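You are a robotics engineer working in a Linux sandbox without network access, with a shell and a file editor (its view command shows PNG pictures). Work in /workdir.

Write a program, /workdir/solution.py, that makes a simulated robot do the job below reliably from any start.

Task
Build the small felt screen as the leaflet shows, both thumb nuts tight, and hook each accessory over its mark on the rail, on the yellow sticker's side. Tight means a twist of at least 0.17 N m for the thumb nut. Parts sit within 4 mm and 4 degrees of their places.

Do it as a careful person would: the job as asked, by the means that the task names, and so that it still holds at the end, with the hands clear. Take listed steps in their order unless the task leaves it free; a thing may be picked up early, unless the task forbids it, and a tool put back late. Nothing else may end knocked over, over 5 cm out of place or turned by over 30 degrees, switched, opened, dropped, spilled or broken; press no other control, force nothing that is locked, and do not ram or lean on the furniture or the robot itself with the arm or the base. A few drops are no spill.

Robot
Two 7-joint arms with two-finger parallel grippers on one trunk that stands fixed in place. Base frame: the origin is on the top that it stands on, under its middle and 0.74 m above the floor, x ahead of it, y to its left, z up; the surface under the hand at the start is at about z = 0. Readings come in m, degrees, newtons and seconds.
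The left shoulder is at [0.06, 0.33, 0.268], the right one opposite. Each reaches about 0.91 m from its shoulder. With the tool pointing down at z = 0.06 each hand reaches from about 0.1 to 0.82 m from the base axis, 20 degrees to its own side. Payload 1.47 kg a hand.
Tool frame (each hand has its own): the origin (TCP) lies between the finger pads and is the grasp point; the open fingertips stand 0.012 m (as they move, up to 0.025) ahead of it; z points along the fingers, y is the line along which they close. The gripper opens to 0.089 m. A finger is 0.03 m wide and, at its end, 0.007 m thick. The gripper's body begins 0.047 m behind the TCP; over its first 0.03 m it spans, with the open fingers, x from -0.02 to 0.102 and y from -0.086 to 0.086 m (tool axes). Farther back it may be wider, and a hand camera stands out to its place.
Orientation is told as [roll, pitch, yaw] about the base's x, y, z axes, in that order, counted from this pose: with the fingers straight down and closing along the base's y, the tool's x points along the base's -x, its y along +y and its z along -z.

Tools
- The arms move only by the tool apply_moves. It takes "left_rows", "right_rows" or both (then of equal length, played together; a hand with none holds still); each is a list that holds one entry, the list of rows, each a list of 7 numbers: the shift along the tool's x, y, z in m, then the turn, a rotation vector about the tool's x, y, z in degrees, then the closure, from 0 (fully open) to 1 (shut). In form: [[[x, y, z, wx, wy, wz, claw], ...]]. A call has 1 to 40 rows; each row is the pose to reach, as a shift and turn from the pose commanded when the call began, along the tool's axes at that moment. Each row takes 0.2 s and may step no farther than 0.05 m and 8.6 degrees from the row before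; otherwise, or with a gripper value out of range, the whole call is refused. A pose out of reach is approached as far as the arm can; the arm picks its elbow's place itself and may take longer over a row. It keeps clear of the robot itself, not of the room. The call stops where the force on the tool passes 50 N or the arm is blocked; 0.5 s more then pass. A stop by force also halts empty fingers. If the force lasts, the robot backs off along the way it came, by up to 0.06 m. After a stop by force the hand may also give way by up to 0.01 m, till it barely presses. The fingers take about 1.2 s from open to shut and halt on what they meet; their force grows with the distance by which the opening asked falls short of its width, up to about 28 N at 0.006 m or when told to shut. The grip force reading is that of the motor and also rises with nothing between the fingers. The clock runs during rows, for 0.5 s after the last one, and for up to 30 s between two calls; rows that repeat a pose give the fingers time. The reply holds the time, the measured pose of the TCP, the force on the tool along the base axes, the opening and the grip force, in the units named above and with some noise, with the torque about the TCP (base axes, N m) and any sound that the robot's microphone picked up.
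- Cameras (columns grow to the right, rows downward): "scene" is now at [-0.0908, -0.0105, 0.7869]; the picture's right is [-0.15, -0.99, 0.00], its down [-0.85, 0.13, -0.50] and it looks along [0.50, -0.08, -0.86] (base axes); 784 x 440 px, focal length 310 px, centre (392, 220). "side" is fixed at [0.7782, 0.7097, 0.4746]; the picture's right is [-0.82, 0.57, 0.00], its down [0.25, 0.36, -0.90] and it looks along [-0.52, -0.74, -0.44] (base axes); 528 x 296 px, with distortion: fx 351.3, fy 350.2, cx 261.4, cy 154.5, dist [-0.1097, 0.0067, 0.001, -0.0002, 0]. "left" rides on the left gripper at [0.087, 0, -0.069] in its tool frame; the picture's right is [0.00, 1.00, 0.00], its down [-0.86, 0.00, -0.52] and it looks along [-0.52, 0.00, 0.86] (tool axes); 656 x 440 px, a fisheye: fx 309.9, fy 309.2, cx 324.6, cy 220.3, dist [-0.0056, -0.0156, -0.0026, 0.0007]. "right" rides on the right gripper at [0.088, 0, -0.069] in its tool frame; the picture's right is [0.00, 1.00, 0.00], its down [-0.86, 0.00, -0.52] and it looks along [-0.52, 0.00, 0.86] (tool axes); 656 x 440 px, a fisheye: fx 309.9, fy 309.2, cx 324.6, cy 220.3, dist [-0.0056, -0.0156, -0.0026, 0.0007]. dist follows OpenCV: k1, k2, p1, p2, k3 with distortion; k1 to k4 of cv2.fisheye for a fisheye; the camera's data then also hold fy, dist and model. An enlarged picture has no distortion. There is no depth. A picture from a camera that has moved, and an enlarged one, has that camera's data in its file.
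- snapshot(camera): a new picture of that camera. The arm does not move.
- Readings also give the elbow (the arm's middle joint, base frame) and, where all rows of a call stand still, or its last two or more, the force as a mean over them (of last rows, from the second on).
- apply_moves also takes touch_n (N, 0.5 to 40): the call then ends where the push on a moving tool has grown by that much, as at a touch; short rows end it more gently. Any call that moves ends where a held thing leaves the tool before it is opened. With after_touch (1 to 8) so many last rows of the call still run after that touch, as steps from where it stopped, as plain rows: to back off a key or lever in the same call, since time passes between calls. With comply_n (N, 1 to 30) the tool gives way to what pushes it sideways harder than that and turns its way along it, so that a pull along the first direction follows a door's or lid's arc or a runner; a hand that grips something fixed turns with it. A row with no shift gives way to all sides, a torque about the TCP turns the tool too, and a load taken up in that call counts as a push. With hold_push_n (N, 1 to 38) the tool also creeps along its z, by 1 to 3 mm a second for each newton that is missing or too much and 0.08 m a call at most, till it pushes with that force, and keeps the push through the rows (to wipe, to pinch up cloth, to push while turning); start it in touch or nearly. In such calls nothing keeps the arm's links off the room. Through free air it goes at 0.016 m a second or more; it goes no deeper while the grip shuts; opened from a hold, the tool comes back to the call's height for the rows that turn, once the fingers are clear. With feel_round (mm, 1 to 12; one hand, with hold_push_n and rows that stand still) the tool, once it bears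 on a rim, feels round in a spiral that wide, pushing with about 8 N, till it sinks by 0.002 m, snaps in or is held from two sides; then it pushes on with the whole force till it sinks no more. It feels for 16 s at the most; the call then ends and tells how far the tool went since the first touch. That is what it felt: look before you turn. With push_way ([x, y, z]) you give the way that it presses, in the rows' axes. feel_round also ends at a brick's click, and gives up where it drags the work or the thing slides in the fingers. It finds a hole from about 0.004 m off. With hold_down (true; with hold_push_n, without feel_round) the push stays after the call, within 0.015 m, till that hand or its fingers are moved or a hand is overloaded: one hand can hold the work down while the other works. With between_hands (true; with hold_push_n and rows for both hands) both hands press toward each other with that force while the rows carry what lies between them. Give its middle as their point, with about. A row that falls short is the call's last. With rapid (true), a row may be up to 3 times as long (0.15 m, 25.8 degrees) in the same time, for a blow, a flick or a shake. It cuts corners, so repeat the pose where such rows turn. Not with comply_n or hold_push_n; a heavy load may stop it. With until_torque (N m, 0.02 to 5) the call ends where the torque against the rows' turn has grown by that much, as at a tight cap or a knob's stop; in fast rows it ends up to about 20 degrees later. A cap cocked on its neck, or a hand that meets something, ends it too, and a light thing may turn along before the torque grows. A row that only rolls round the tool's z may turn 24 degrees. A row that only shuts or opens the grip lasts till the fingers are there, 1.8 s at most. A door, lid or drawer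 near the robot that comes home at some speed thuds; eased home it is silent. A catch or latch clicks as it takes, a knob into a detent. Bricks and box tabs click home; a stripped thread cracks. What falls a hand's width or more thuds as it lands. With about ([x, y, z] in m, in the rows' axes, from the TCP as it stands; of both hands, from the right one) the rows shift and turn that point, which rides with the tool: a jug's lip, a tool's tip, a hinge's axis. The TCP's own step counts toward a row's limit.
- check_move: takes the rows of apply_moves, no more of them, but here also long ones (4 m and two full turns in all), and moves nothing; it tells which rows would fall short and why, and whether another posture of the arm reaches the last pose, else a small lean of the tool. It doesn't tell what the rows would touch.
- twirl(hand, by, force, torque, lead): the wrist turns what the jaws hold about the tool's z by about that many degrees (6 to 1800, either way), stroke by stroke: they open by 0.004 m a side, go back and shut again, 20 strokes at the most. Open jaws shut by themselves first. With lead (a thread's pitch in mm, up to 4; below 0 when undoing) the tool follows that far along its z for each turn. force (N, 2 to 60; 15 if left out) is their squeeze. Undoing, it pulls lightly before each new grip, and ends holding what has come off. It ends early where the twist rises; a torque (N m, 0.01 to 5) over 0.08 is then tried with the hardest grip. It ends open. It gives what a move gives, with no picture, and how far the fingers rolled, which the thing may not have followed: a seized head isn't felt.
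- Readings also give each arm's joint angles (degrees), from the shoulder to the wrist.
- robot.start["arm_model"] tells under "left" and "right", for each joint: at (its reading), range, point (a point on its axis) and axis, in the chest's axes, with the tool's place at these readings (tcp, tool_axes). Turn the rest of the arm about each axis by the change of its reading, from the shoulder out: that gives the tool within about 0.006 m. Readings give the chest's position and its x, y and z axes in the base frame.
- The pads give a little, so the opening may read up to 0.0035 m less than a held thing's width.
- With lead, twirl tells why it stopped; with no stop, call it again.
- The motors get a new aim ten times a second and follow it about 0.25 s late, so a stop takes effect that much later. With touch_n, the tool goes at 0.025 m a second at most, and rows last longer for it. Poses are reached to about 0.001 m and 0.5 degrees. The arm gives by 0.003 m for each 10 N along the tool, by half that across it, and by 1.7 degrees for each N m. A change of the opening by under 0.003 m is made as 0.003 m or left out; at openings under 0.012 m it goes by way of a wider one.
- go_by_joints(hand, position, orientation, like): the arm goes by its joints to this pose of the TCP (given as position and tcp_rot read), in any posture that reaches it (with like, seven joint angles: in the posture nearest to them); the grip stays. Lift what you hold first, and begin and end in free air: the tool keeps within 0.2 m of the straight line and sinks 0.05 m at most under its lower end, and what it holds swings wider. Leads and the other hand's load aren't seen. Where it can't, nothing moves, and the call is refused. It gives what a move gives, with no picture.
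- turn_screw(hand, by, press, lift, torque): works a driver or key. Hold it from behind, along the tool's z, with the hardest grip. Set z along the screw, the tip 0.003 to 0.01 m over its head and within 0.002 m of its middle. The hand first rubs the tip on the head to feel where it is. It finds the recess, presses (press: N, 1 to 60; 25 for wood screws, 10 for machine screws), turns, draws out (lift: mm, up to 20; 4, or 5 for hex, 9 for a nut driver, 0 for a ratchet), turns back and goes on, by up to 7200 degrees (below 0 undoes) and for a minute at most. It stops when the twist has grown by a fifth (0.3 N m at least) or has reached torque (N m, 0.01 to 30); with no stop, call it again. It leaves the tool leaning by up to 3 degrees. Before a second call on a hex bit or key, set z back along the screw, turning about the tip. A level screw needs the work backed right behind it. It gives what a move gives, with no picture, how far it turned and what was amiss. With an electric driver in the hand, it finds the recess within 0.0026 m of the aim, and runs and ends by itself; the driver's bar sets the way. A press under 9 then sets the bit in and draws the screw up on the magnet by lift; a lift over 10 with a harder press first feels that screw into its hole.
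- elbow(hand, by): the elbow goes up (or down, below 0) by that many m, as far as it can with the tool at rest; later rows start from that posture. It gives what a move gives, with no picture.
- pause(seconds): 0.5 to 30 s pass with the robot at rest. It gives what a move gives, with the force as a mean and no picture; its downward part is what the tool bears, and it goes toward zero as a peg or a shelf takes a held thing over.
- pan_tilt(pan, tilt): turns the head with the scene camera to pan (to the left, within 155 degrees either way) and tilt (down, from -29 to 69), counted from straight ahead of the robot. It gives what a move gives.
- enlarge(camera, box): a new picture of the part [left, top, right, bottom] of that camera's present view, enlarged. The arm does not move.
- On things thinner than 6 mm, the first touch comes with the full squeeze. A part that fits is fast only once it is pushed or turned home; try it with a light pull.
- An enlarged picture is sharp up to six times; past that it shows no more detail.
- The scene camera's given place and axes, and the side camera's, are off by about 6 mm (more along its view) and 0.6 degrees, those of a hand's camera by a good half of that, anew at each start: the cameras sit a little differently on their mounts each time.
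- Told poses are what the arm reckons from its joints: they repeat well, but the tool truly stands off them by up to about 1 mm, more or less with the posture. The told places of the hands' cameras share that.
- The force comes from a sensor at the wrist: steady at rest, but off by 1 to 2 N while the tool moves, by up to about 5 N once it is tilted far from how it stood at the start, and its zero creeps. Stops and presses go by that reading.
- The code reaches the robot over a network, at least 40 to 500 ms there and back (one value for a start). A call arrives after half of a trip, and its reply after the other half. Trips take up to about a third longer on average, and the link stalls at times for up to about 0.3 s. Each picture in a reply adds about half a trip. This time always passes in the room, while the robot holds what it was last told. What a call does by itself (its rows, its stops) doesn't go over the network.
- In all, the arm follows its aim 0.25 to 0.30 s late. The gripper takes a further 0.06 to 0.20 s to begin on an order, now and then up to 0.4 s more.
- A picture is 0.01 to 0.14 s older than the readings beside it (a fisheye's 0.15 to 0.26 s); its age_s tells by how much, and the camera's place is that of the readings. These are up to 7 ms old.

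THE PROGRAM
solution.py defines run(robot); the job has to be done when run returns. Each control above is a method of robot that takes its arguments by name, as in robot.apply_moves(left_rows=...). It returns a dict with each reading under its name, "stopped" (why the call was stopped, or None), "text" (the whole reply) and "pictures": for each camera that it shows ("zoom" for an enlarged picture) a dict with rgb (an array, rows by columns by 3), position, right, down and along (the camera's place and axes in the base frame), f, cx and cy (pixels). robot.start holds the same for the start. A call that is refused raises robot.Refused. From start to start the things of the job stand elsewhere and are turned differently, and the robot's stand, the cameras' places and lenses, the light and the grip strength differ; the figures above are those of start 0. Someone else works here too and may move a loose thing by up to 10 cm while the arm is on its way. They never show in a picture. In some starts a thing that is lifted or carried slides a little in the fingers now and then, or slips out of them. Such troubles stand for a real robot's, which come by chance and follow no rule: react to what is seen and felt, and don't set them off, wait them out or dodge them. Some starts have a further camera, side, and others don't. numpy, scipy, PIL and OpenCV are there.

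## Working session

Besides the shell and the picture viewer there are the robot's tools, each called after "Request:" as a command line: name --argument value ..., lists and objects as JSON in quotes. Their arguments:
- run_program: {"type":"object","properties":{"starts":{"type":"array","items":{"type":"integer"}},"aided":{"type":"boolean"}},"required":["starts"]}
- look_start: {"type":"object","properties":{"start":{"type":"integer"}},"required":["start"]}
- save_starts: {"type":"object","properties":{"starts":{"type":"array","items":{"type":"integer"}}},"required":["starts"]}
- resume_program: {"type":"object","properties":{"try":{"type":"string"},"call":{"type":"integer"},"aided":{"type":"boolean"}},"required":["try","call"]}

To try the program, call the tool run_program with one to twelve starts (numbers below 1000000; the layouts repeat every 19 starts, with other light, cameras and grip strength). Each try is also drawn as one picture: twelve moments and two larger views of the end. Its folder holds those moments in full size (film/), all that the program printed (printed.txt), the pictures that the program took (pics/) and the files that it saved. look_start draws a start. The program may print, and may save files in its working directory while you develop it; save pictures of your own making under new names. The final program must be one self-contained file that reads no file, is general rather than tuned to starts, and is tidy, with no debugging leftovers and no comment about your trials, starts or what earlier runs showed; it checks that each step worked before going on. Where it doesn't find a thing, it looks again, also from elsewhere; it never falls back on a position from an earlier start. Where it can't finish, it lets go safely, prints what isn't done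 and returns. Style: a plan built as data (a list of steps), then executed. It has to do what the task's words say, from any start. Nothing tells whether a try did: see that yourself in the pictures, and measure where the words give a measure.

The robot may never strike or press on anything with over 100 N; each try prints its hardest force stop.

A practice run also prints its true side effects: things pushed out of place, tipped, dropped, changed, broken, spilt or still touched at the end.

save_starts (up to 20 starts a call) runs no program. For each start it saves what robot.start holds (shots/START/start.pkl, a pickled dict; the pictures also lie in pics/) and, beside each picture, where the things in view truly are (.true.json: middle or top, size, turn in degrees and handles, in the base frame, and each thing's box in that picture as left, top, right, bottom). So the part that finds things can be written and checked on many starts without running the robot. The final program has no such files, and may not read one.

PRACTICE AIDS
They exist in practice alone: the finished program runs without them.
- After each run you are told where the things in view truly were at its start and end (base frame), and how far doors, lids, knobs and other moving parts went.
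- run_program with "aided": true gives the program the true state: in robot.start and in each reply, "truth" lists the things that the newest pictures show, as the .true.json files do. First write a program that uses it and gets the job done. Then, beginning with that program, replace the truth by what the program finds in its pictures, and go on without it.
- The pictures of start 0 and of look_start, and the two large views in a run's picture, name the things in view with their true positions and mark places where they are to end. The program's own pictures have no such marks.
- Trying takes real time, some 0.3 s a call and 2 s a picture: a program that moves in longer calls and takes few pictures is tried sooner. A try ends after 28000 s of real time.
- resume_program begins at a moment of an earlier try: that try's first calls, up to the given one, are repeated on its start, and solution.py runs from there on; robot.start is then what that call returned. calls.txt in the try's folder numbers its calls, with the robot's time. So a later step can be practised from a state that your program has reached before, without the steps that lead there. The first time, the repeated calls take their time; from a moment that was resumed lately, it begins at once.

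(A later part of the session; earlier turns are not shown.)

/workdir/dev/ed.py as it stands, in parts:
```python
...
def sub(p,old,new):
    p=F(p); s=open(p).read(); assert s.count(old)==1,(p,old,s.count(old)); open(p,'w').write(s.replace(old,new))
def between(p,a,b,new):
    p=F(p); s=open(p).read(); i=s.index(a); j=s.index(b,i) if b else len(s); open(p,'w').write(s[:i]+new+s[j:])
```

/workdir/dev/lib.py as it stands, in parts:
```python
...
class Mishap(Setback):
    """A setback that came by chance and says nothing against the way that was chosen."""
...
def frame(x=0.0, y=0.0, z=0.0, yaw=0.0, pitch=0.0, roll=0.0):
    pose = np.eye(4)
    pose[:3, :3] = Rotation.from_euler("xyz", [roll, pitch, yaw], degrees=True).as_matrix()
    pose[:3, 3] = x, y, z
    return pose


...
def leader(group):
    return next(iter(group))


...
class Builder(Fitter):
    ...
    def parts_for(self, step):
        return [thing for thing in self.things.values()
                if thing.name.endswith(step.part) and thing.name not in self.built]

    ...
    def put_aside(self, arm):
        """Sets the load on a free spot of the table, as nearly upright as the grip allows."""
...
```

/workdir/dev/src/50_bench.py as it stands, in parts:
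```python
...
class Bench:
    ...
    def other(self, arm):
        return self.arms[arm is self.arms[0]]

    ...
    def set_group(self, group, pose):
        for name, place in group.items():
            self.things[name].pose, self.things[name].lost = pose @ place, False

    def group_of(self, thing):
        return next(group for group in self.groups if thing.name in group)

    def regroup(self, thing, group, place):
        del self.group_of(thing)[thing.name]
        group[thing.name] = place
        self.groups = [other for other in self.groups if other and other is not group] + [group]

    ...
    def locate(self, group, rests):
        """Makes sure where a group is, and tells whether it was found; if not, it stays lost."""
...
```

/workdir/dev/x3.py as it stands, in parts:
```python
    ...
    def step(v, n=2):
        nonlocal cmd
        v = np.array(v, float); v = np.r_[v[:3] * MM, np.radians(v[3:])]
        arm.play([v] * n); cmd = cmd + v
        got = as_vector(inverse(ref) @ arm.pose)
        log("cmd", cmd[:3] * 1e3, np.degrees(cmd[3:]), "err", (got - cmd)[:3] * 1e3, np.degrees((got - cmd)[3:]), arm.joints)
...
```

```bash
cd /workdir && cat dev/src/70_job.py dev/src/80_run.py
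```

```text
# ---------------------------------------------------------------- setting the parts into the screen

POST_TOP, STUD_TOP = 165 * MM, 188 * MM
ACROSS = [(0, 0), (0, 1), (0, -1), (0, 2), (0, -2)]
AROUND = [(0, 0), *((1.8 * np.cos(angle), 1.8 * np.sin(angle)) for angle in np.arange(6) * np.pi / 3)]
TIGHT = 0.25


def on_screen(x, z):
    """A pose in the plane of the screen, from mm along the foot and above the table."""
    return frame(x * MM, 12.5 * MM, z * MM)


class Fitter(Handler):
    """The ways in which parts go in. Each takes the arm that holds the part over its place, that
    place in the foot's axes and the kind of part that it goes onto. built maps the parts that
    are in to their places."""

    def __init__(self, robot):
        super().__init__(robot)
        self.built = self.group_of(self.things["foot"])

    @property
    def foot(self):
        return self.things["foot"].pose

    def locate_foot(self, pictures, pivot):
        """Brings the screen's pose up to date."""
        shape = self.things["foot"].shape
        guesses = [level(self.foot) @ frame(x * MM, y * MM) for x, y in ((0, 0), (0, 4), (0, -4), (4, 0), (-4, 0))]
        pose = best_fit(pictures, shape, guesses, (2, 2, 0.6, 0.08, 0.08, 0.2), 3 * MM, pivot)
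        log("screen", rate(pictures, shape, pose), show(inverse(self.foot @ pivot) @ pose @ pivot), "z", (pose @ pivot - pivot)[2, 3] * 1e3)  #D
        dump("screen", pictures[0], (shape, pose))  #D
        if rate(pictures, shape, pose) < 0.45:
            pose = max(pose, self.best_match(pictures, shape, level(self.foot), 25 * MM, 6)[1],
                       key=lambda pose: rate(pictures, shape, pose))
        if rate(pictures, shape, pose) < 0.25:
            self.things["foot"].lost = True
            raise Mishap("the screen is not where it was")
        self.set_group(self.built, pose)

    def leanings(self):
        """The foot's pose as it seems from above when the posts stand upright or lean in their sockets."""
        socket = on_screen(0, 20)
        return [self.foot @ socket @ frame(roll=lean) @ inverse(socket) for lean in (0, -1, 1)]

    def site(self, pictures, onto, mouths):
        """The foot's pose as told by the parts round the mouths (poses in its axes), which have a little play."""
        pivot = frame(*np.mean([mouth[:3, 3] for mouth in mouths], axis=0))
        self.locate_foot(pictures, pivot)
        if onto == "foot":
            return self.foot
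        shape = self.group_shape({name: place for name, place in self.built.items() if onto in name and (
            onto == "rail" or any(abs(place[0, 3] - mouth[0, 3]) < 0.02 for mouth in mouths))})
        pose = best_fit(pictures, shape, self.leanings(), (1.3, 1.1, 0.3, 0.4, 0.25, 0.4), 2.5 * MM, pivot)
        log("site", rate(pictures, shape, pose), show(inverse(self.foot @ pivot) @ pose @ pivot))  #D
        dump("site", pictures[0], (shape, pose))  #D
        return frame(*(pose @ pivot)[:3, 3], heading(pose)) @ inverse(pivot)

    def measure(self, arm, onto, mouths):
        """Looks at the load and at the mouths that it has to enter, and gives their site."""
        pictures = [arm.photograph(self.covers, (self.foot @ mouth)[:3, 3], 45 * MM) for mouth in mouths]
        pictures.append(arm.photograph(self.covers))
        self.check_hold(arm, pictures)
        return self.site(pictures, onto, mouths)

    def line_up(self, arm, place, onto, mouth, heights):
        """Comes down over the place by stages, measuring at each; gives what measure gives."""
        site = self.foot
        for height in heights:
            arm.steer(raised(site @ place, height) @ inverse(arm.hold), arm.hold[:3, 3], 4 * MM, touch_n=5)
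            site = self.measure(arm, onto, [frame(*place[:2, 3], mouth)])
        return site

    def press_home(self, arm, goal, force=4, slack=2.5 * MM):
        """Lowers the load till it bears, and tells whether it then is as low as the goal."""
        def left_over():
            return (arm.pose @ arm.hold - goal)[2, 3]

        arm.move(raised(arm.aim, -left_over() - 4 * MM), 1 * MM, rest=0, touch_n=force)
        log("home", show(inverse(goal) @ arm.pose @ arm.hold), arm.force, bool(arm.reply["stopped"]))  #D
        if slack < left_over() < slack + 9 * MM:
            self.check_hold(arm, [arm.photograph(self.covers)])
        return left_over() < slack

    def straighten(self, arm, goal, place):
        """Moves the seated load from the goal to its place on the foot, which sets leaning posts upright;
        along the foot, where the pictures tell less, only half the way. Gives its new goal."""
        goal = shifted(goal, self.foot[:3, :3] @ ((place - inverse(self.foot) @ goal)[:3, 3] * (0.5, 1, 0)))
        arm.move(shifted(arm.aim, (goal - arm.pose @ arm.hold)[:3, 3] * (1, 1, 0)), 1 * MM, touch_n=6)
        log("straighten", (inverse(self.foot) @ goal - place)[:2, 3] * 1e3, (inverse(self.foot) @ arm.pose @ arm.hold - place)[:2, 3] * 1e3, arm.force)  #D
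        return goal

    def feel_in(self, arm, goal, slack=2.5 * MM):
        """Lowers the load into its opening, feeling round where it bears on the rim."""
        for width in (2, 3, 4, None):
            if self.press_home(arm, goal, 4 if width == 2 else 7, slack):
                return
            if width:
                arm.play(np.zeros((3, 6)), hold_push_n=8, feel_round=width)
                log("felt", arm.reply.get("the %s tool went since the first touch" % arm.side))  #D
        raise Setback(f"the {arm.load.name} does not go in")

    def peck(self, arm, pose, point, offsets):
        """Lowers the load's point into an opening whose mouth it touches at the pose, trying
        one offset (mm, in the foot's axes) after the other. Gives the shift that let it in."""
        point = carry(arm.hold, point)
        for offset in offsets:
            shift = self.foot[:3, :2] @ offset * MM
            arm.steer(raised(shifted(pose, shift), 2.5 * MM) @ inverse(arm.hold), point, rest=3, touch_n=3)
            free, above = arm.force[2], arm.aim
            for step in range(1, 7):
                arm.move(raised(above, -1.1 * MM * step), rest=3)
                if arm.force[2] - free > 0.6:
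                    break
            log("peck", offset, "at", (carry(arm.pose, point) - carry(pose @ inverse(arm.hold), point)) @ self.foot[:3, :3] * 1e3, arm.force[2] - free, arm.reply[arm.side + "_torque"])  #D
            if arm.force[2] - free <= 0.6:
                return shift
            arm.reach(above, 2 * MM)
        raise Setback(f"the {arm.load.name} does not go in")

    def look_past(self, arm, place, mouth):
        """Holds a long part beside the posts, so that it doesn't hide them, and measures there."""
        ahead = np.sign((place @ inverse(arm.hold))[0, 0])
        for along, across in itertools.product((0.08, 0.03, -0.02), np.array([0.05, -0.05]) * np.sign(self.foot[0, 1])):
            hand = self.foot @ frame(ahead * along, across, STUD_TOP + 25 * MM) @ level(place) @ inverse(arm.hold)
            if any(gap > 8 * MM for _, gap, _ in self.routes(arm, hand)):
                self.travel(arm, hand)
                return self.measure(arm, "post", [on_screen(side * 150, mouth / MM) for side in (ahead, -ahead)])
        raise Setback(f"the {arm.side} hand's camera cannot see the posts")

    def level_on(self, arm, perch):
        """Presses a long part lightly onto the posts, which levels it and tells how high it hangs."""
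        arm.reach(raised(perch, 38 * MM) @ inverse(arm.hold), 8 * MM)
        arm.move(raised(perch, 16 * MM) @ inverse(arm.hold), 3 * MM, touch_n=4)
        touched = arm.move(raised(perch, -5 * MM) @ inverse(arm.hold), 1 * MM, rest=0, touch_n=5)
        held = arm.pose @ arm.hold
        log("NOTE " * int(abs(held[2, 3] - perch[2, 3]) > 2 * MM) + "perch", show(inverse(perch) @ held), arm.force, bool(touched))  #D
        if not touched:
            raise Setback(f"the {arm.load.name} does not bear on the posts")
        arm.hold = inverse(arm.pose) @ level(held, perch[2, 3])
        arm.rise(9 * MM, 3 * MM)

    def lower_by_ends(self, arm, place, mouth, perch, half, inset, offsets):
        """Brings a long part down between or onto the posts, slanted so that one end goes in
        before the other. Shifted by perch, it would bear on both. Gives its pose when it is home."""
        site = self.look_past(arm, place, mouth)
        entry = site @ level(place, mouth)
        self.level_on(arm, entry @ perch)
        near = np.sign(inverse(arm.hold)[0, 0])
        end = np.array([near * half, 0, 0])
        slant = frame(*end) @ frame(pitch=near * 1.8) @ frame(*-end)
        self.peck(arm, entry @ frame(-near * inset) @ slant, end, offsets)
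        second = entry @ frame(0.6 * near * inset) @ slant
        shift = self.peck(arm, raised(second, entry[2, 3] - carry(second, -end)[2]), -end, offsets)
        arm.reach(raised(shifted(entry, shift / 2), -9 * MM) @ inverse(arm.hold), 1 * MM, touch_n=5)
        return site @ place

    def plant(self, arm, place, onto):
        """Sets a post into its socket."""
        goal = self.line_up(arm, place, onto, 32 * MM, (50 * MM, 33 * MM)) @ place
        arm.steer(raised(goal, 24.5 * MM) @ inverse(arm.hold), arm.hold[:3, 3], touch_n=4)
        self.feel_in(arm, goal)

    def slide_in(self, arm, place, _):
        """Slides a panel down the posts' grooves."""
        goal = self.lower_by_ends(arm, place, POST_TOP, frame(y=7 * MM), 0.142, 2 * MM, ACROSS)
        arm.move(raised(goal, 8 * MM) @ inverse(arm.hold), 3 * MM, touch_n=6)
        if not self.press_home(arm, goal):
            raise Setback(f"the {arm.load.name} sticks")

    def lay_on(self, arm, place, _):
        """Lays the rail over the posts' studs."""
        goal = self.lower_by_ends(arm, place, STUD_TOP, frame(10 * MM), 0.15, 0, AROUND)
        if not self.press_home(arm, goal, slack=4 * MM):
            raise Setback("the rail sticks")
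        self.straighten(arm, goal, place)

    def screw_on(self, arm, place, onto):
        """Sets a thumb nut on its stud, runs it down and tightens it."""
        goal = self.line_up(arm, place, onto, STUD_TOP, (32 * MM, 17 * MM)) @ place
        arm.steer(raised(goal, 11.5 * MM) @ inverse(arm.hold), arm.hold[:3, 3], touch_n=3)
        self.feel_in(arm, goal, 7 * MM)
        nut, rolled = arm.load, 0.0
        nut.pose, arm.load = self.straighten(arm, goal, place), None
        for _ in range(5):
            stopped = arm.call("twirl", hand=arm.side, by=1800, torque=TIGHT, lead=1.0)
            rolled += arm.reply.get("fingers rolled", 0.0)
            arm.closure = 1 - (25 + 12) * MM / FULL_OPENING
            log("twirl", rolled, stopped, show(inverse(nut.pose) @ arm.pose @ FINGERS_DOWN), arm.width)  #D
            if "torque" in (stopped or "") and rolled > 1000:
                return
            if "torque" in (stopped or ""):
                arm.call("twirl", hand=arm.side, by=-1800, lead=-1.0)
                break
            arm.move(frame(*nut.pose[:2, 3], arm.pose[2, 3], heading(arm.pose @ FINGERS_DOWN)) @ FINGERS_DOWN, 1 * MM)
        raise self.lose(nut, "does not run down the thread")

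    def hook_on(self, arm, place, onto):
        """Hangs an accessory on the rail: its back goes against the rail, then its hook down over it."""
        clear = STUD_TOP + 12 * MM - place[2, 3]
        site = self.line_up(arm, place @ frame(y=-8 * MM), onto, 179 * MM, (clear, 40 * MM))
        goal = site @ place
        arm.reach(raised(goal @ frame(y=-4 * MM), 21 * MM) @ inverse(arm.hold), 3 * MM, touch_n=4)
        for push in (1.3 * MM, 2.6 * MM, 0):
            arm.move(raised(goal @ frame(y=push), 19 * MM) @ inverse(arm.hold), 1 * MM, rest=2)
            log("against", arm.force)  #D
            if self.press_home(arm, goal, slack=4 * MM):
                self.straighten(arm, goal, place)
                return
            arm.rise(5 * MM, 2 * MM)
        raise Setback(f"the {arm.load.name} does not go over the rail")


# ---------------------------------------------------------------- the job

@dataclass
class Step:
    """A kind of part, the way it goes in, its place on the foot, and the kind of part it goes onto."""
    part: str
    method: object
    place: np.ndarray
    onto: str

    def __str__(self):
        return f"{self.part} at {self.place[0, 3] / MM:+.0f} mm along the foot"


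PLAN = [
    Step("post", Fitter.plant, on_screen(-150, 10), "foot"),
    Step("post", Fitter.plant, on_screen(150, 10), "foot"),
    Step("grey panel", Fitter.slide_in, on_screen(0, 32), "post"),
    Step("blue panel", Fitter.slide_in, on_screen(0, 98), "post"),
    Step("rail", Fitter.lay_on, on_screen(0, 165), "post"),
    Step("nut", Fitter.screw_on, on_screen(-150, 179), "post"),
    Step("nut", Fitter.screw_on, on_screen(150, 179), "post"),
    Step("card pocket", Fitter.hook_on, on_screen(-32, 114), "rail"),
    Step("pen cup", Fitter.hook_on, on_screen(-96, 89), "rail"),
    Step("headset hook", Fitter.hook_on, on_screen(96, 109), "rail"),
    Step("clip dish", Fitter.hook_on, on_screen(32, 129), "rail"),
]
ATTEMPTS = 7


class Builder(Fitter):
    """Carries out steps, and sets things right after a setback."""

    def parts_for(self, step):
        return [thing for thing in self.things.values()
                if thing.name.endswith(step.part) and thing.name not in self.built]

    def goals(self, step, thing):
        return [self.foot @ step.place @ frame(yaw=turn) for turn in thing.turns]

    def finished_screen(self):
        return [(thing.shape, self.foot @ step.place) for step in PLAN for thing in self.parts_for(step)[:1]]

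    def find_lost(self, step):
        """Looks for what is lost, and gives the parts that would do for the step."""
        for group in list(self.groups):
            thing = self.things[leader(group)]
            if thing.lost and not any(arm.load is thing for arm in self.arms):
                self.locate(group, thing.rests if len(group) == 1 else [frame()])
        things = [thing for thing in self.parts_for(step) if thing.pose is not None]
        if self.foot is None or not things:
            raise Mishap(f"the {'screen' if self.foot is None else step.part} is not to be seen")
        return things

    def put_aside(self, arm):
        """Sets the load on a free spot of the table, as nearly upright as the grip allows."""
        obstacles = self.obstacles()
        for rest in arm.load.rests:
            if tilt(rest @ inverse(arm.hold)) > 110:
                for spot in self.free_spots(arm.load, rest, arm.pose[:3, 3], self.finished_screen())[:400]:
                    if self.effort(arm, spot @ inverse(arm.hold), arm.width + 13 * MM, obstacles) < 3:
                        return self.set_down(arm, spot)
        raise Setback(f"there is no room to put the {arm.load.name} down")

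    def is_handy(self, step, thing, spot, grips):
        """Whether it is easy to fit the thing from the spot or, if it lies there, to take it by one of the grips."""
        if tilt(spot) < 1:
            return self.choose(thing, spot, self.goals(step, thing), True).cost < 4
        obstacles = self.obstacles([thing])
        return any(self.effort(arm, spot @ grip.pose, grip.opening, obstacles) < 2 for grip in grips for arm in self.arms)

    def detour(self, step, thing):
        """The easiest way to move the thing to a handy spot, and as nearly upright as one move allows."""
        middle = (thing.pose + self.foot @ step.place)[:3, 3] / 2
        for rest in thing.rests:
            if tilt(rest) < tilt(thing.pose) + 20 and thing.usable_grips([thing.pose, rest]):
                onward = [grip for better in thing.rests if tilt(better) < tilt(rest) - 30
                          for _, grip in thing.usable_grips([rest, better])[:4]]
                spots = (spot for spot in self.free_spots(thing, rest, middle, self.finished_screen())[:180:3]
                         if self.is_handy(step, thing, spot, onward))
                choice = self.choose(thing, thing.pose, list(itertools.islice(spots, 12)), False)
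                if choice.arm:
                    return choice
        return Choice()

    def easiest(self, step, things):
        """The easiest next move for one of the things: to its place, or first to a better spot."""
        direct = cheapest(self.choose(thing, thing.pose, self.goals(step, thing), True) for thing in things)
        detour = cheapest(self.detour(step, thing) for thing in things if direct.cost > 6)
        return cheapest([direct, replace(detour, cost=detour.cost + 4)])

    def clearings(self, step, things):
        """Ways to move a later step's part off one of the things, each with the cost of what follows."""
        for later in PLAN:
            for other in self.parts_for(later):
                if later.part != step.part and other.pose is not None and any(
                        lengths((other.pose - thing.pose)[:2, 3]) < 0.16 for thing in things):
                    pose, other.pose = other.pose, None
                    rest = self.easiest(step, things).cost
                    other.pose = pose
                    move = self.detour(later, other) if rest < np.inf else Choice()
                    yield replace(move, cost=move.cost + rest + 1)

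    def fetch(self, step):
        """Takes the step's part, and gives the arm that holds it. A part that can't be fitted with
        any grip that reaches it is first freed, set down elsewhere or turned upright."""
        for _ in range(6):
            things = self.find_lost(step)
            choice = self.easiest(step, things)
            if choice.cost > 11:
                choice = cheapest([choice, *self.clearings(step, things)])
            if choice.arm:
                self.take(choice)
                if choice.fitting:
                    return choice.arm
                self.set_down(choice.arm, choice.goal)
            else:
                lift = cheapest(self.choose(thing, thing.pose, [raised(thing.pose, 0.1)], False)
                                for thing in things if tilt(thing.pose) > 45)
                if not lift.arm:
                    break
                self.take(lift)
                self.put_aside(self.hand_over(lift.arm))
        raise Setback(f"the {step.part} is out of reach")

    def confirm(self, arm, thing, step):
        """Checks by picture that the part sits at its place, in doubt also from another side,
        and counts it as built if so. Only what hangs on the rail is free to sit a little off."""
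        self.regroup(thing, self.built, step.place)
        thing.pose, yaw, pictures = self.foot @ step.place, heading(arm.pose @ FINGERS_DOWN), []
        sight, hangs = frame(*thing.sights.mean(0)), step.onto == "rail"
        for turn in (0, 90):
            pictures += self.close_views(arm, thing, yaw + turn) + [arm.photograph(self.covers)]
            site = self.site(pictures, "rail" if hangs else "foot", [step.place @ sight])
            places = [foot @ step.place for foot in ([site] if hangs else self.leanings())]
            pose = best_fit(pictures, thing.shape, places, (2, 2, 0.5, 3, 0.3, 1), 4 * MM, sight)
            offset = lengths(carry(pose - places[0], sight[:3, 3]))
            log("CONFIRM", thing.name, likeness(pictures, thing.shape, pose), offset * 1e3, show(inverse(places[0] @ sight) @ pose @ sight))  #D
            for picture in pictures[:-1]: dump("confirm", picture, (thing.shape, pose))  #D
            if likeness(pictures, thing.shape, pose) > 0.35 and not (hangs and offset > 3 * MM):
                return
        raise self.lose(thing, "does not sit at its place")

    def attempt(self, step, tries):
        arm = next((arm for arm in self.arms if arm.load), None)
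        if arm and (tries % 2 == 0 or self.things["foot"].lost or tilt(inverse(arm.hold)) < 149):
            self.put_aside(arm)
            arm = None
        arm = arm or self.fetch(step)
        thing, obstacles = arm.load, self.obstacles()
        rise = self.free_height(carry(self.foot @ step.place, thing.shape.skin), obstacles)
        goal = min(self.goals(step, thing), key=lambda goal: self.effort(
            arm, goal @ inverse(arm.hold), arm.width + 13 * MM, obstacles, rise + 20 * MM))
        arm.berths.append(goal)
        self.travel(arm, raised(goal @ inverse(arm.hold), rise))
        step.method(self, arm, inverse(self.foot) @ goal, step.onto)
        self.release(arm)
        self.confirm(arm, thing, step)

    def back_off(self):
        """Lifts a hand that is low clear, with its load if it has one."""
        for arm in self.arms:
            if arm.pose[2, 3] < 0.3 or (arm.closure == 1 and not arm.load):
                (self.withdraw if arm.load else self.release)(arm)

    def perform(self, step):
        """Tries a step till it works, and tells whether it did."""
        for tries in range(ATTEMPTS):
            try:
                if tries:
                    self.back_off()
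                self.attempt(step, tries)
                return True
            except Setback as setback:
                print(f"{step}: {setback}")
                log("SETBACK", str(step), str(setback))  #D
                if self.last_try and not isinstance(setback, Mishap):
                    thing, arm, hand = self.last_try
                    self.failures[thing, arm].append(hand)
        return False

    def finish(self):
        """Frees both hands and takes them out of the way."""
        for arm in self.arms:
            for action in (self.free_hand, self.park):
                try:
                    action(arm)
                except Setback as setback:
                    print(setback)

    def free_hand(self, arm):
        if arm.load:
            self.withdraw(arm)
            self.put_aside(arm)
        elif arm.pose[2, 3] < 0.3:
            self.release(arm)


def run(robot):
    builder, to_do = Builder(robot), list(PLAN)
    try:
        builder.survey()
        while to_do and builder.perform(to_do[0]):
            to_do.pop(0)
    except Setback as setback:
        print(setback)
    builder.finish()
    for step in to_do:
        print(f"not done: {step}")
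```

```bash
cd /workdir && cat dev/debug.py dev/x4.py dev/xdrop.py dev/xcfg.py dev/mock.py dev/m3.py dev/h3.py dev/sum.py dev/build.py dev/ed.py dev/lg.sh
```

```text
DEBUG = {"n": 0, "robot": None, "pics": True}
def overlay(picture, items, gamma=0.7):
    im = (255 * np.clip(picture.rgb / picture.white.mean() * 0.7, 0, 1) ** gamma).astype(np.uint8)[:, :, ::-1].copy()
    for k, (shape, pose) in enumerate(items):
        pts, off, lev, dis, _ = picture.match_edges(shape, pose, 1.2 * MM)
        slack = max(0.5 * MM, 0.8 * picture.pixel_size(pose[:3, 3]))
        for u, o, d in zip(picture.project(pts), off, dis):
            cv2.circle(im, (int(u[0] * 16), int(u[1] * 16)), 14, (0, 200, 0) if abs(o) < slack and d > .25 else (0, 0, 255), -1, cv2.LINE_AA, 4)
    return im
def dump(tag, picture, *items):
    DEBUG["n"] += 1
    if DEBUG["pics"]:
        cv2.imwrite("dbg_%03d_%s.jpg" % (DEBUG["n"], tag.replace(" ", "_")), overlay(picture, items), [1, 88])
def show(pose):
    e = Rotation.from_matrix(pose[:3, :3]).as_euler("xyz", degrees=True)
    return "(%.1f %.1f %.1f | %.2f %.2f %.2f)" % (*(pose[:3, 3] * 1e3), *e)
def log(*a, level=1):
    a = [float(x) if isinstance(x, np.floating) else x for x in a]
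    if level <= DEBUG.get("level", 2):
        print(*[(np.round(x, 4 if np.ndim(x) == 0 and abs(x) < .1 else 2).tolist() if isinstance(x, (np.ndarray, float, np.floating, tuple)) else x) for x in a], file=open('log.txt', 'a'))


class Counting:
    """dev: counts calls so that a checkpoint knows its call number"""
    def __init__(self, robot, n=0):
        self._r, self.n = robot, n
        self.start, self.Refused = robot.start, robot.Refused
    def __getattr__(self, name):
        f = getattr(self._r, name)
        def call(**k):
            self.n += 1
            r = f(**k)
            watch(r, self.n)
            return r
        return call
def checkpoint(b, tag):
    import pickle
    state = dict(n=b.robot.n, things={k: t.pose for k, t in b.things.items()},
                 arms=[dict(mount=a.mount, aim=a.aim, closure=a.closure, hold=a.hold, load=a.load and a.load.name, reply={k: v for k, v in a.reply.items() if k not in ("pictures",)}) for a in b.arms],
                 start=DEBUG["start"], groups=b.groups, lost={k: t.lost for k, t in b.things.items()})
    pickle.dump(state, open("ck_%s.pkl" % tag.replace(" ", "_"), "wb")); log("CHECKPOINT", tag, "call", b.robot.n)
def begin(cls, robot):
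    """dev: a fresh worker, or one restored from /workdir/dev/resume.txt"""
    import pickle, os
    path = open("/workdir/dev/resume.txt").read().strip() if os.path.exists("/workdir/dev/resume.txt") else ""
    r = Counting(robot)
    if not path:
        DEBUG["start"] = robot.start
        return cls(r), False
    st = pickle.load(open("/workdir/" + path, "rb"))
    r.start = DEBUG["start"] = st["start"]; r.n = st["n"]
    b = cls(r)
    for k, p in st["things"].items(): b.things[k].pose = p
    for a, d in zip(b.arms, st["arms"]):
        a.read(d["reply"]); a.mount, a.aim, a.closure, a.hold = d["mount"], d["aim"], d["closure"], d["hold"]
        a.load = d["load"] and b.things[d["load"]]
    b.groups = st["groups"]; b.built = b.group_of(b.things["foot"])
    for k, v in st["lost"].items(): b.things[k].lost = v
    return b, True


def watch(r, n):
    """dev: logs every change of a true pose that comes with a picture"""
    if not r.get("pictures"): return
    seen = DEBUG.setdefault("seen", {})
    DEBUG["last"] = r.get("truth") or []
    for t in r.get("truth") or []:
        if t["name"] == "leaflet" and DEBUG["n"]: continue
        old = seen.setdefault(t["name"], [])
        now = np.r_[np.array(t["centre"]) * 1e3, t["yaw"], t["tilt"]]
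        if not any(np.abs(now - o)[:3].max() < 1.5 and abs(wrap(now[3] - o[3])) < 1.5 + 999 * ("nut" in t["name"]) and abs(now[4] - o[4]) < 1.5 for o in old):
            log("  TRUE" if len(old) < 1 + ("post" in t["name"][-4:] or "nut" in t["name"]) else " TRUE", t["name"], now.astype(int), "call", n)
            old.append(now)


def evaluate(b):
    r = b.robot
    if not DEBUG["start"].get("truth"): return
    found = []
    for camera in ("scene", "left", "right"):
        if camera == "scene": r.pan_tilt(pan=0, tilt=58)
        for t in r.snapshot(camera=camera).get("truth") or []:
            if not any(t["name"] == o["name"] and t["centre"] == o["centre"] for o in found): found.append(t)
    foot = next(t for t in found if t["name"] == "screen foot")
    base = frame(*foot["centre"][:2], 0, foot["yaw"])
    if b.foot is not None and abs(wrap(heading(b.foot) - foot["yaw"])) < 1: base = frame(*foot["centre"][:2], 0, heading(b.foot))
    want = {"grooved post": (150, 12.5, 99), "grey felt panel": (0, 12.5, 65), "blue felt panel": (0, 12.5, 131), "top rail": (0, 12.5, 172), "thumb nut": (150, 12.5, 190),
            "pen cup": (-96, -8, 135.5), "card pocket": (-32, -3, 148), "clip dish": (32, -11, 155.5), "headset hook": (96, -11.5, 145.5)}
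    out, count = [], 0
    for t in found:
        if t["name"] in want:
            c = carry(inverse(base), t["centre"]) * 1e3
            w = np.array(want[t["name"]], float)
            if w[0] == 150: w[0] *= np.sign(c[0])
            yaw = wrap(t["yaw"] - foot["yaw"])
            yaw = 0 if "nut" in t["name"] else yaw if w[1] < 0 else wrap(2 * yaw) / 2
            d = c - w
            good = np.linalg.norm(d) < 4 and abs(yaw) < 4 and t["tilt"] <= 4
            count += good
            out.append("%s%s %.0f,%.0f,%.0f y%.0f t%.0f" % ("" if good else "BAD ", t["name"].split()[-1 if "panel" not in t["name"] else 0], *d, yaw, t["tilt"]))
    log("EVAL", "%d/11" % count, "; ".join(out))


def off_truth(thing, pose):
    """dev: truth minus estimate of the thing's middle, in its own axes"""
    corners = thing.shape.corners()
    middle = carry(pose, (corners.min(0) + corners.max(0)) / 2)
    word = thing.name.split()[0 if "panel" in thing.name else -1]
    near = sorted((t for t in DEBUG.get("last", []) if word in t["name"] and "holder" not in t["name"]), key=lambda t: lengths(t["centre"] - middle))
    if not near: return ""
    d = (near[0]["centre"] - middle) @ pose[:3, :3] * 1e3
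    return "%strue-est %.1f %.1f %.1f tilt %d/%.1f" % ("OFF " * int(np.abs(d).max() > 2.5), *d, near[0]["tilt"], np.degrees(np.arccos(min(1, pose[2, 2]))))


def stash(tag, picture, **more):
    """dev: keeps a picture with its calibrated camera for offline work"""
    import pickle
    data = dict(rgb=picture.rgb.astype(np.uint8), f=picture.focal[0], fy=picture.focal[1], cx=picture.centre[0] + .5, cy=picture.centre[1] + .5)
    if picture.fisheye is not None: data.update(model="fisheye", dist=picture.fisheye)
    hand = picture.covers()[0]
    pickle.dump(dict(tag=tag, data=data, eye=picture.eye, hand=hand[1], truth=DEBUG.get("last"), **more), open("stash.pkl", "ab"))
def run(robot):
    b, resumed = begin(Builder, robot)
    watch(robot.start, 0)
    try:
        if not resumed:
            b.survey(); checkpoint(b, "survey")
        for k, step in enumerate(PLAN):
            if k < len(b.built) - 1: continue
            if not b.perform(step): break
            checkpoint(b, "step%d" % k)
        else:
            for arm in b.arms: b.park(arm)
    except Setback as e:
        log("SETBACK final", str(e))
    evaluate(b)
def inject(b, names, seed, tilts=(0, 0, 20, 40)):
    """dev: lets each named part fall once, some calls after it was gripped"""
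    rng = np.random.default_rng(seed)
    plan = {n: int(rng.integers(*CALLS)) for n in names}
    plain, busy = Arm.call, []
    def call(arm, control, **k):
        stopped = plain(arm, control, **k)
        name = arm.load and next((n for n in plan if arm.load.name.endswith(n)), None)
        if name and not busy and control != "twirl":
            plan[name] -= 1
            if plan[name] <= 0:
                del plan[name]; busy.append(1)
                try:
                    thing, arm.load = arm.load, None
                    lean = rng.choice(tilts) * (carry(arm.pose @ arm.hold, thing.shape.corners())[:, 2].min() > 0.06)
                    if lean:
                        axis = [1, 0] if "panel" not in name and name != "rail" and rng.uniform() < .5 else [0, 1] if "panel" not in name and name != "rail" else [1, 0]
                        arm.move(arm.aim @ nudge(np.r_[0, 0, 0, np.radians(lean) * rng.choice([-1, 1]) * np.array(axis), 0]))
                    log("NOTE DROP", thing.name, "lean", lean, show(arm.pose @ arm.hold))
                    arm.open_to(arm.width + 14 * MM); arm.closure = 1.0
                    arm.load = thing
                    arm.play(np.zeros((3, 6)))
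                finally:
                    busy.clear()
        return stopped
    Arm.call = call


def run(robot):
    b, resumed = begin(Builder, robot)
    watch(robot.start, 0)
    seed = int(abs(DEBUG["start"]["pictures"]["right"]["f"]) * 1000 + SEED)
    inject(b, DROPS, seed)
    try:
        if not resumed:
            b.survey(); checkpoint(b, "survey")
        for k, step in enumerate(PLAN[:UNTIL]):
            if k < len(b.built) - 1: continue
            if not b.perform(step): break
            checkpoint(b, "step%d" % k)
        b.finish()
    except Setback as e:
        log("SETBACK final", str(e))
    evaluate(b)
DROPS, SEED, UNTIL, CALLS = ["first post", "second post", "grey panel", "blue panel", "rail"], 0, 5, (2, 5)
"""kinematic mock: plans the whole job on the true poses, no vision"""
import sys,pickle,json,glob,time,os; sys.path.insert(0,'/workdir/dev')
import lib
from lib import *
LOG=[]
def mlog(*a,level=1): LOG.append(' '.join(str(np.round(x,3).tolist() if isinstance(x,(np.ndarray,float)) else x) for x in a))
lib.log=mlog; lib.dump=lambda *a:None; lib.print=lambda *a:None
lib.fit=lambda pictures,shape,guess,*a,**k:guess; lib.best_fit=lambda pictures,shape,guesses,*a:guesses[0]
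lib.rate=lib.likeness=lambda *a:1.0
class Fake:
    class Refused(Exception): pass
    def __init__(s,start):
        s.start=start; s.ch={k:Chain(start,k) for k in('left','right')}
        s.j={k:np.array(start[k+'_joint angles'],float) for k in s.ch}; s.w={k:.0888 for k in s.ch}; s.n=0; s.b=None; s.path=0
    def reply(s,stopped=None):
        s.n+=1; r={'stopped':stopped,'fingers rolled':2100}
        for k in s.ch:
            p=s.ch[k].tool_poses(s.j[k])[0]
            r.update({k+'_position':p[:3,3],k+'_tcp_rot':Rotation.from_matrix((p@FINGERS_DOWN)[:3,:3]).as_euler('xyz',degrees=True),k+'_joint angles':s.j[k],k+'_force':[0,0,0],k+'_torque':[0,0,0],k+'_width':s.w[k]})
        return r
    def track(s,k,pose):
        c=s.ch[k]; j=s.j[k].copy()
        for _ in range(4):
            links=c.links(j)[0]; tool=links[6]@c.tool
            ax=np.einsum('jab,jb->ja',links[:,:3,:3],c.axes); pt=np.einsum('jab,jb->ja',links[:,:3,:3],c.points)+links[:,:3,3]
            e=np.r_[pose[:3,3]-tool[:3,3],.2*Rotation.from_matrix(pose[:3,:3]@tool[:3,:3].T).as_rotvec()]
            J=np.c_[np.cross(ax,tool[:3,3]-pt),.2*ax].T
            j=np.clip(j+np.degrees(J.T@np.linalg.solve(J@J.T+1e-6*np.eye(6),e)),c.limits[:,0],c.limits[:,1])
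        s.j[k]=j
    def apply_moves(s,**kw):
        k='left' if 'left_rows' in kw else 'right'; rows=kw[k+'_rows'][0]; p0=s.ch[k].tool_poses(s.j[k])[0]
        caller=sys._getframe(4).f_code.co_name
        touch=caller in('level_on','press_home','set_down') and kw.get('touch_n') and sys._getframe(3).f_locals.get('rest')==0
        arm=next(a for a in s.b.arms if a.side==k)
        for r in rows[::3]+rows[-1:]: s.track(k,arm.aim@nudge(np.r_[r[:3],np.radians(r[3:6])]))
        if touch: s.track(k,raised(s.ch[k].tool_poses(s.j[k])[0],4*MM))
        s.w[k]=(s.w[k] if arm.load else s.b.choice.grip.width) if rows[-1][6]==1 else (1-rows[-1][6])*.0888
        return s.reply('touch' if touch else None)
    def go_by_joints(s,hand,like,**k): s.j[hand]=np.array(like); return s.reply()
    def check_move(s,**kw):
        k='left' if 'left_rows' in kw else 'right'; r=kw[k+'_rows'][0][-1]; arm=next(a for a in s.b.arms if a.side==k)
        p=arm.aim@nudge(np.r_[r[:3],np.radians(r[3:6])]); s.asked=getattr(s,'asked',0)+1
        return {'text':'every row is in reach' if min(lengths((p[:3,3]-c.shoulder)[:2]) for c in s.ch.values())>.107 else 'no'}
    def twirl(s,hand,**k): s.w[hand]=.036; return s.reply('rose to the torque')
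Arm.photograph=lambda *a,**k:None
class Dry(Builder):
    def best_match(s,pictures,shape,guess,*a,**k): return 1.0,guess
    def grasp(s,arm,thing,grip): s.choice=Choice(grip=grip); Builder.grasp(arm,thing,grip)
    def inspect(s,group,guess,rests,distance): s.set_group(group,guess); return True
def layout(n):
    start=pickle.load(open('/workdir/shots/%d/start.pkl'%n,'rb')); T=[]
    for f in glob.glob('/workdir/shots/%d/pics/*.true.json'%n):
        for t in json.load(open(f))['things']:
            if not any(t['name']==o['name'] and t['centre']==o['centre'] for o in T): T.append(t)
    r=Fake(start); b=r.b=Dry(r)
    foot=next(t for t in T if t['name']=='screen foot')
    for t in sorted(T,key=lambda t:lengths(np.array(t['centre'][:2])-(.4,0))):
        name={'screen foot':'foot','grooved post':'post','grey felt panel':'grey panel','blue felt panel':'blue panel','top rail':'rail','thumb nut':'nut'}.get(t['name'],t['name'])
        th=next((x for x in b.things.values() if x.name.endswith(name) and x.pose is None),None)
        if th is None: continue
        c=th.shape.corners(); mid=(c.min(0)+c.max(0))/2*(1,1,0)
        th.pose=frame(*t['centre'][:2],.012 if name in('post','grey panel','blue panel') else 0,t['yaw']+90*(name=='panel holder'))@frame(*-mid)
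    for a in b.arms: a.rise(SAFE_HEIGHT-a.pose[2,3],20*MM)
    return b
def one(n,prepare=None):
    LOG.clear(); t=time.process_time(); b=layout(n); done=0
    miss=[k for k,x in b.things.items() if x.pose is None]
    for k,step in enumerate(PLAN):
        if prepare: prepare(b,k,step)
        if not b.perform(step): break
        done+=1
    takes=[l.split() for l in LOG if l.startswith('TAKE')]
    out='%2d %s %3.0fs %s '%(n,'ok' if done==11 else 'FAIL %d'%done,time.process_time()-t,miss or getattr(b.robot,'asked',0))+' '.join('%s%s:%s'%(t[2][:2],t[3][0],t[4][:3]) if t[1]!='rail' else 'ra%s:%s'%(t[2][0],t[3][:3]) for t in takes)
    out+=''.join('\n      '+l[:120] for l in [l for l in LOG if l.startswith('SETBACK')][:3])
    open('/tmp/mock_%d.txt'%n,'w').write('\n'.join(LOG))
    return out
if __name__=='__main__':
    from multiprocessing import Pool
    os.chdir('/tmp')
    for o in Pool(2).imap(one,[int(x) for x in sys.argv[1:]] or range(19)): print(o,flush=True)
"""mock drop test: m3.py first count [steps]"""
from mock import *
def prebuild(b,k):
    for step in PLAN[:k]:
        th=b.parts_for(step)[0]; b.regroup(th,b.built,step.place); th.pose=b.foot@step.place
def drop(seed,steps=range(11)):
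    rng=np.random.default_rng(seed); n=seed%19; LOG.clear(); t=time.process_time()
    b=layout(n); k=int(rng.choice(steps)); prebuild(b,k); step=PLAN[k]; th=b.parts_for(step)[0]
    for a in b.arms: b.park(a)
    b.regroup(th,{},frame()); ob=b.obstacles([th]); home=th.pose[:2,3]
    while True:
        s=rng.uniform(); xy=home*(1-s)+s*(b.foot@step.place)[:2,3]+rng.normal(0,.05,2)
        ri=rng.integers(len(th.rests)); rest=th.rests[ri]
        pose=frame(*xy,0,rng.uniform(0,360))@shifted(rest,carry(rest,th.shape.middle)*(-1,-1,0))
        pts=carry(pose,th.shape.skin)
        if ob.distance(pts)>.002 and pts[:,0].min()>0 and min(lengths(pts[:,:2]-c).min() for c in ((.06,.33),(.06,-.33),(0,0)))>.07: break
    th.pose=pose; gap=ob.distance(pts)
    globals()['B']=b,th,step,pose
    ok=b.perform(step)
    takes=[l.split() for l in LOG if l.startswith('TAKE')]
    open('/tmp/drop_%d.txt'%seed,'w').write('\n'.join(LOG))
    why=[l.split('foot ')[-1][:50] for l in LOG if l.startswith('SETBACK')]
    return ok,'%d L%d %s rest%d t%d at %s gap %d %s %2.0fs takes %d meet %d %s'%(seed,n,step.part,ri,tilt(pose),(xy*1e3).astype(int),gap*1e3,'ok' if ok else 'FAIL',time.process_time()-t,len(takes),sum(l.startswith('meeting') for l in LOG),why[:2])
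def job(a): return drop(*a)
if __name__=='__main__':
    from multiprocessing import Pool
    os.chdir('/tmp'); a,c=int(sys.argv[1]),int(sys.argv[2]); steps=[int(x) for x in sys.argv[3:]] or range(11); good=0
    for ok,o in Pool(2).imap(job,[(s,steps) for s in range(a,a+c)]):
        good+=ok
        if not ok or "['" in o: print(o,flush=True)
    print(good,'of',c)
import sys,pickle,glob; sys.path.insert(0,'/workdir/dev')
import lib
from lib import *
lib.log=lambda *a,**k:None
def unstash(f):
    out=[]
    with open(f,'rb') as h:
        while True:
            try: d=pickle.load(h)
            except EOFError: return out
            hand=[(gripper_shape(round(d.get('width',.0888),3),camera=False),d['hand'])]
            d['pic']=Picture(d['data'],d['eye'],lambda hand=hand:hand); out.append(d)
def sheet(ims,cols,size,name='/workdir/dev/t.png'):
    ims=[cv2.resize(i,(size,int(size*i.shape[0]/i.shape[1])),interpolation=cv2.INTER_AREA) for i in ims]
    h=max(i.shape[0] for i in ims); ims=[np.pad(i,((0,h-i.shape[0]),(0,0),(0,0))) for i in ims]
    while len(ims)%cols: ims.append(ims[0]*0)
    cv2.imwrite(name,np.vstack([np.hstack(ims[i:i+cols]) for i in range(0,len(ims),cols)]))
import json
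def saved(run,name,ck,width=.03,extra=lambda hand:[]):
    """a picture that a run saved, with the calibrated mount of a checkpoint of the same start"""
    side=0 if len(name.split('_'))<3 and not name.endswith('left') else 1
    data=json.load(open('/workdir/runs/%s/pics/%s.json'%(run,name))); data['rgb']=cv2.imread('/workdir/runs/%s/pics/%s.png'%(run,name))[:,:,::-1]
    s=('right','left')[side]; told=inverse(read_pose(ck['start'],s))@camera_pose(ck['start']['pictures'][s])
    hand=camera_pose(data)@inverse(told)
    p=Picture(data,hand@ck['arms'][side]['mount'],lambda:[(gripper_shape(width,camera=False),hand)]+extra(hand)); p.hand=hand
    return p
import sys,glob,re
for d in sorted(glob.glob('/workdir/runs/%s_*'%sys.argv[1]),key=lambda d:int(d.split('start')[-1])):
    L=open(d+'/log.txt').read().splitlines()
    print('==',d.split('/')[-1], [l for l in L if l.startswith('CHECKPOINT')][-1:] )
    takes=[l.split() for l in L if l.startswith('TAKE')]
    print('  takes',' '.join('%s%s:%s'%(t[2][:2],t[3][0],t[4][:3]) if t[1]!='rail' else 'ra%s:%s'%(t[2][0],t[3][:3]) for t in takes))
    c=[re.match(r'CONFIRM (.*?) ([0-9.]+) ([0-9.]+)',l).groups() for l in L if l.startswith('CONFIRM')]
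    if c: print('  confirm',' '.join('%.2f/%.1f'%(float(x[1]),float(x[2])) for x in c))
    n=0
    for l in L:
        if (re.match('SETBACK|SLIPPED|felt|NOTE',l) or ('OFF true' in l and 'INSPECT1' not in l)) and n<8: print('  ',re.sub(r' at \S+ mm along the foot',':',l)[:150]); n+=1
        if l.startswith('EVAL'): print('  ',l if len(sys.argv)>2 else l[:11]+(' '.join(x for x in l[11:].split(';') if 'BAD' in x) if int(l[5:].split('/')[0])>6 else ''))
import glob,sys,re
final='--final' in sys.argv
extra=[a for a in sys.argv[1:] if not a.startswith('--')]
src=''.join(open(f).read() for f in sorted(glob.glob('/workdir/dev/src/*.py')))
if final: src=''.join(l for l in src.splitlines(True) if not l.rstrip().endswith('#D'))
else: src+='\n\n'+open('/workdir/dev/debug.py').read()
open('/workdir/dev/lib.py','w').write(src)
for e in extra: src+='\n\n'+open(e).read()
if '--lib' not in sys.argv: open('/workdir/solution.py','w').write(src)
compile(src,'solution.py','exec'); print(len(src.splitlines()),'lines')
import glob
def F(k): return glob.glob('/workdir/dev/src/%s*'%k)[0] if '/' not in k else k
def sub(p,old,new):
    p=F(p); s=open(p).read(); assert s.count(old)==1,(p,old,s.count(old)); open(p,'w').write(s.replace(old,new))
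def between(p,a,b,new):
    p=F(p); s=open(p).read(); i=s.index(a); j=s.index(b,i) if b else len(s); open(p,'w').write(s[:i]+new+s[j:])
#!/bin/bash
# usage: lg.sh run [from-pattern]
f=$(ls -d /workdir/runs/$1* | head -1)/log.txt
grep -vE "^  |^travel " $f | sed -E 's/stopped in row ([0-9]+) \((left|right) hand\): /STOP\1 /; s/the force on the tool changed by as much as was asked.*/touch/; s/; the commanded pose is now the measured one//; s/, /,/g' | sed -n "/${2:-.}/,\$p" | cut -c1-${3:-220}
```

```bash
cd /workdir/dev && cat > /tmp/e.py <<'EOF'
import sys; sys.path.insert(0,'/workdir/dev')
from ed import *
between('70','    def find_lost(self, step):','    def put_aside(self, arm):','''    def find_again(self, group):
        """Looks for a lost group and, if it has come apart, for each of its members."""
        members = [self.things[name] for name in group]
        if self.locate(group, members[0].rests if len(members) == 1 else [frame()]) or group is self.built:
            return
        for thing in members if len(members) > 1 else []:
            self.regroup(thing, {}, frame())
            self.locate(self.group_of(thing), thing.rests)
        for thing in members:
            thing.lost &= bool(thing.grips)

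    def find_lost(self, step):
        """Looks for what is lost, and gives the parts that would do for the step."""
        for group in list(self.groups):
            if self.things[leader(group)].lost:
                self.find_again(group)
        if self.things["foot"].lost:
            raise Mishap("the screen is not to be seen")
        things = [thing for thing in self.parts_for(step) if not thing.lost]
        if not things:
            raise Mishap(f"the {step.part} is not to be seen")
        return things

''')
sub('70','''if later.part != step.part and other.pose is not None and any(''','''if later.part != step.part and not other.lost and any(''')
sub('/workdir/dev/mock.py','''s.set_group(group,guess); return True''','''return guess''')
EOF
python3 /tmp/e.py && : > resume.txt && python3 build.py x4.py && grep -n "\.lost\|pose is None\|pose is not None" src/*.py
```

```text
2273 lines
src/40_motion.py:121:            thing.lost = True
src/45_things.py:52:        self.name, self.pose, self.lost = None, None, False
src/50_bench.py:26:                if thing.pose is not None and thing not in held and thing not in but]
src/50_bench.py:29:        return [(thing.shape, thing.pose) for thing in self.standing(self.lost())]
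src/50_bench.py:32:        return [thing for thing in self.things.values() if thing.lost]
src/50_bench.py:48:        if self.things["leaflet"].pose is not None:
src/50_bench.py:155:        obstacles, screens = self.obstacles(), self.obstacles(self.lost())
src/50_bench.py:156:        lowest = 0.23 if self.lost() else 0.0
src/50_bench.py:194:            self.things[name].pose, self.things[name].lost = pose @ place, False
src/50_bench.py:207:            self.things[name].lost = True
src/50_bench.py:225:        others, finds = self.obstacles(self.lost()), []
src/50_bench.py:252:        others, middle = self.obstacles(self.lost()), carry(guess, shape.middle)
src/50_bench.py:291:        if self.things[name].pose is not None:
src/50_bench.py:300:            self.things[name].lost = True
src/50_bench.py:303:            if pose is not None:
src/50_bench.py:314:            missing = [group for group in self.groups if self.things[leader(group)].pose is None]
src/50_bench.py:320:            if self.things[name].pose is None:
src/60_hands.py:113:        thing.lost = True
src/60_hands.py:118:        thing.lost = False
src/60_hands.py:194:        thing.pose, thing.lost = spot, True
src/70_job.py:38:            self.things["foot"].lost = True
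src/70_job.py:267:            thing.lost &= bool(thing.grips)
src/70_job.py:272:            if self.things[leader(group)].lost:
src/70_job.py:274:        if self.things["foot"].lost:
src/70_job.py:276:        things = [thing for thing in self.parts_for(step) if not thing.lost]
src/70_job.py:322:                if later.part != step.part and not other.lost and any(
src/70_job.py:372:        if arm and (tries % 2 == 0 or self.things["foot"].lost or tilt(inverse(arm.hold)) < 149):
```

```bash
cd /workdir/dev && time python3 mock.py 0 1 2 3 2>&1 | tail
```

```text
 0 ok   5s 30 por:0.0 por:0.0 par:0.0 par:0.0 ral:0.5 nur:0.9 nul:1.5 por:1.5 cul:1.3 hol:1.5 dir:3.3
 1 ok   4s 68 por:0.9 por:1.0 par:0.1 par:0.0 rar:0.5 nur:0.9 nur:0.9 por:1.7 cur:1.3 hor:1.6 dir:3.7
 2 ok  11s 110 por:0.0 por:0.4 par:0.0 par:0.0 rar:0.6 nur:0.9 nur:1.4 por:6.9 cur:1.3 hor:2.5 dir:6.0 dir:1.3
 3 ok  10s 88 por:0.0 por:0.0 pal:0.5 par:4.2 ral:0.5 nur:1.4 nul:10. nur:1.0 pol:1.5 cul:1.3 hol:1.6 dil:1.3
real	0m15.652s
user	0m29.485s
sys	0m1.103s
```

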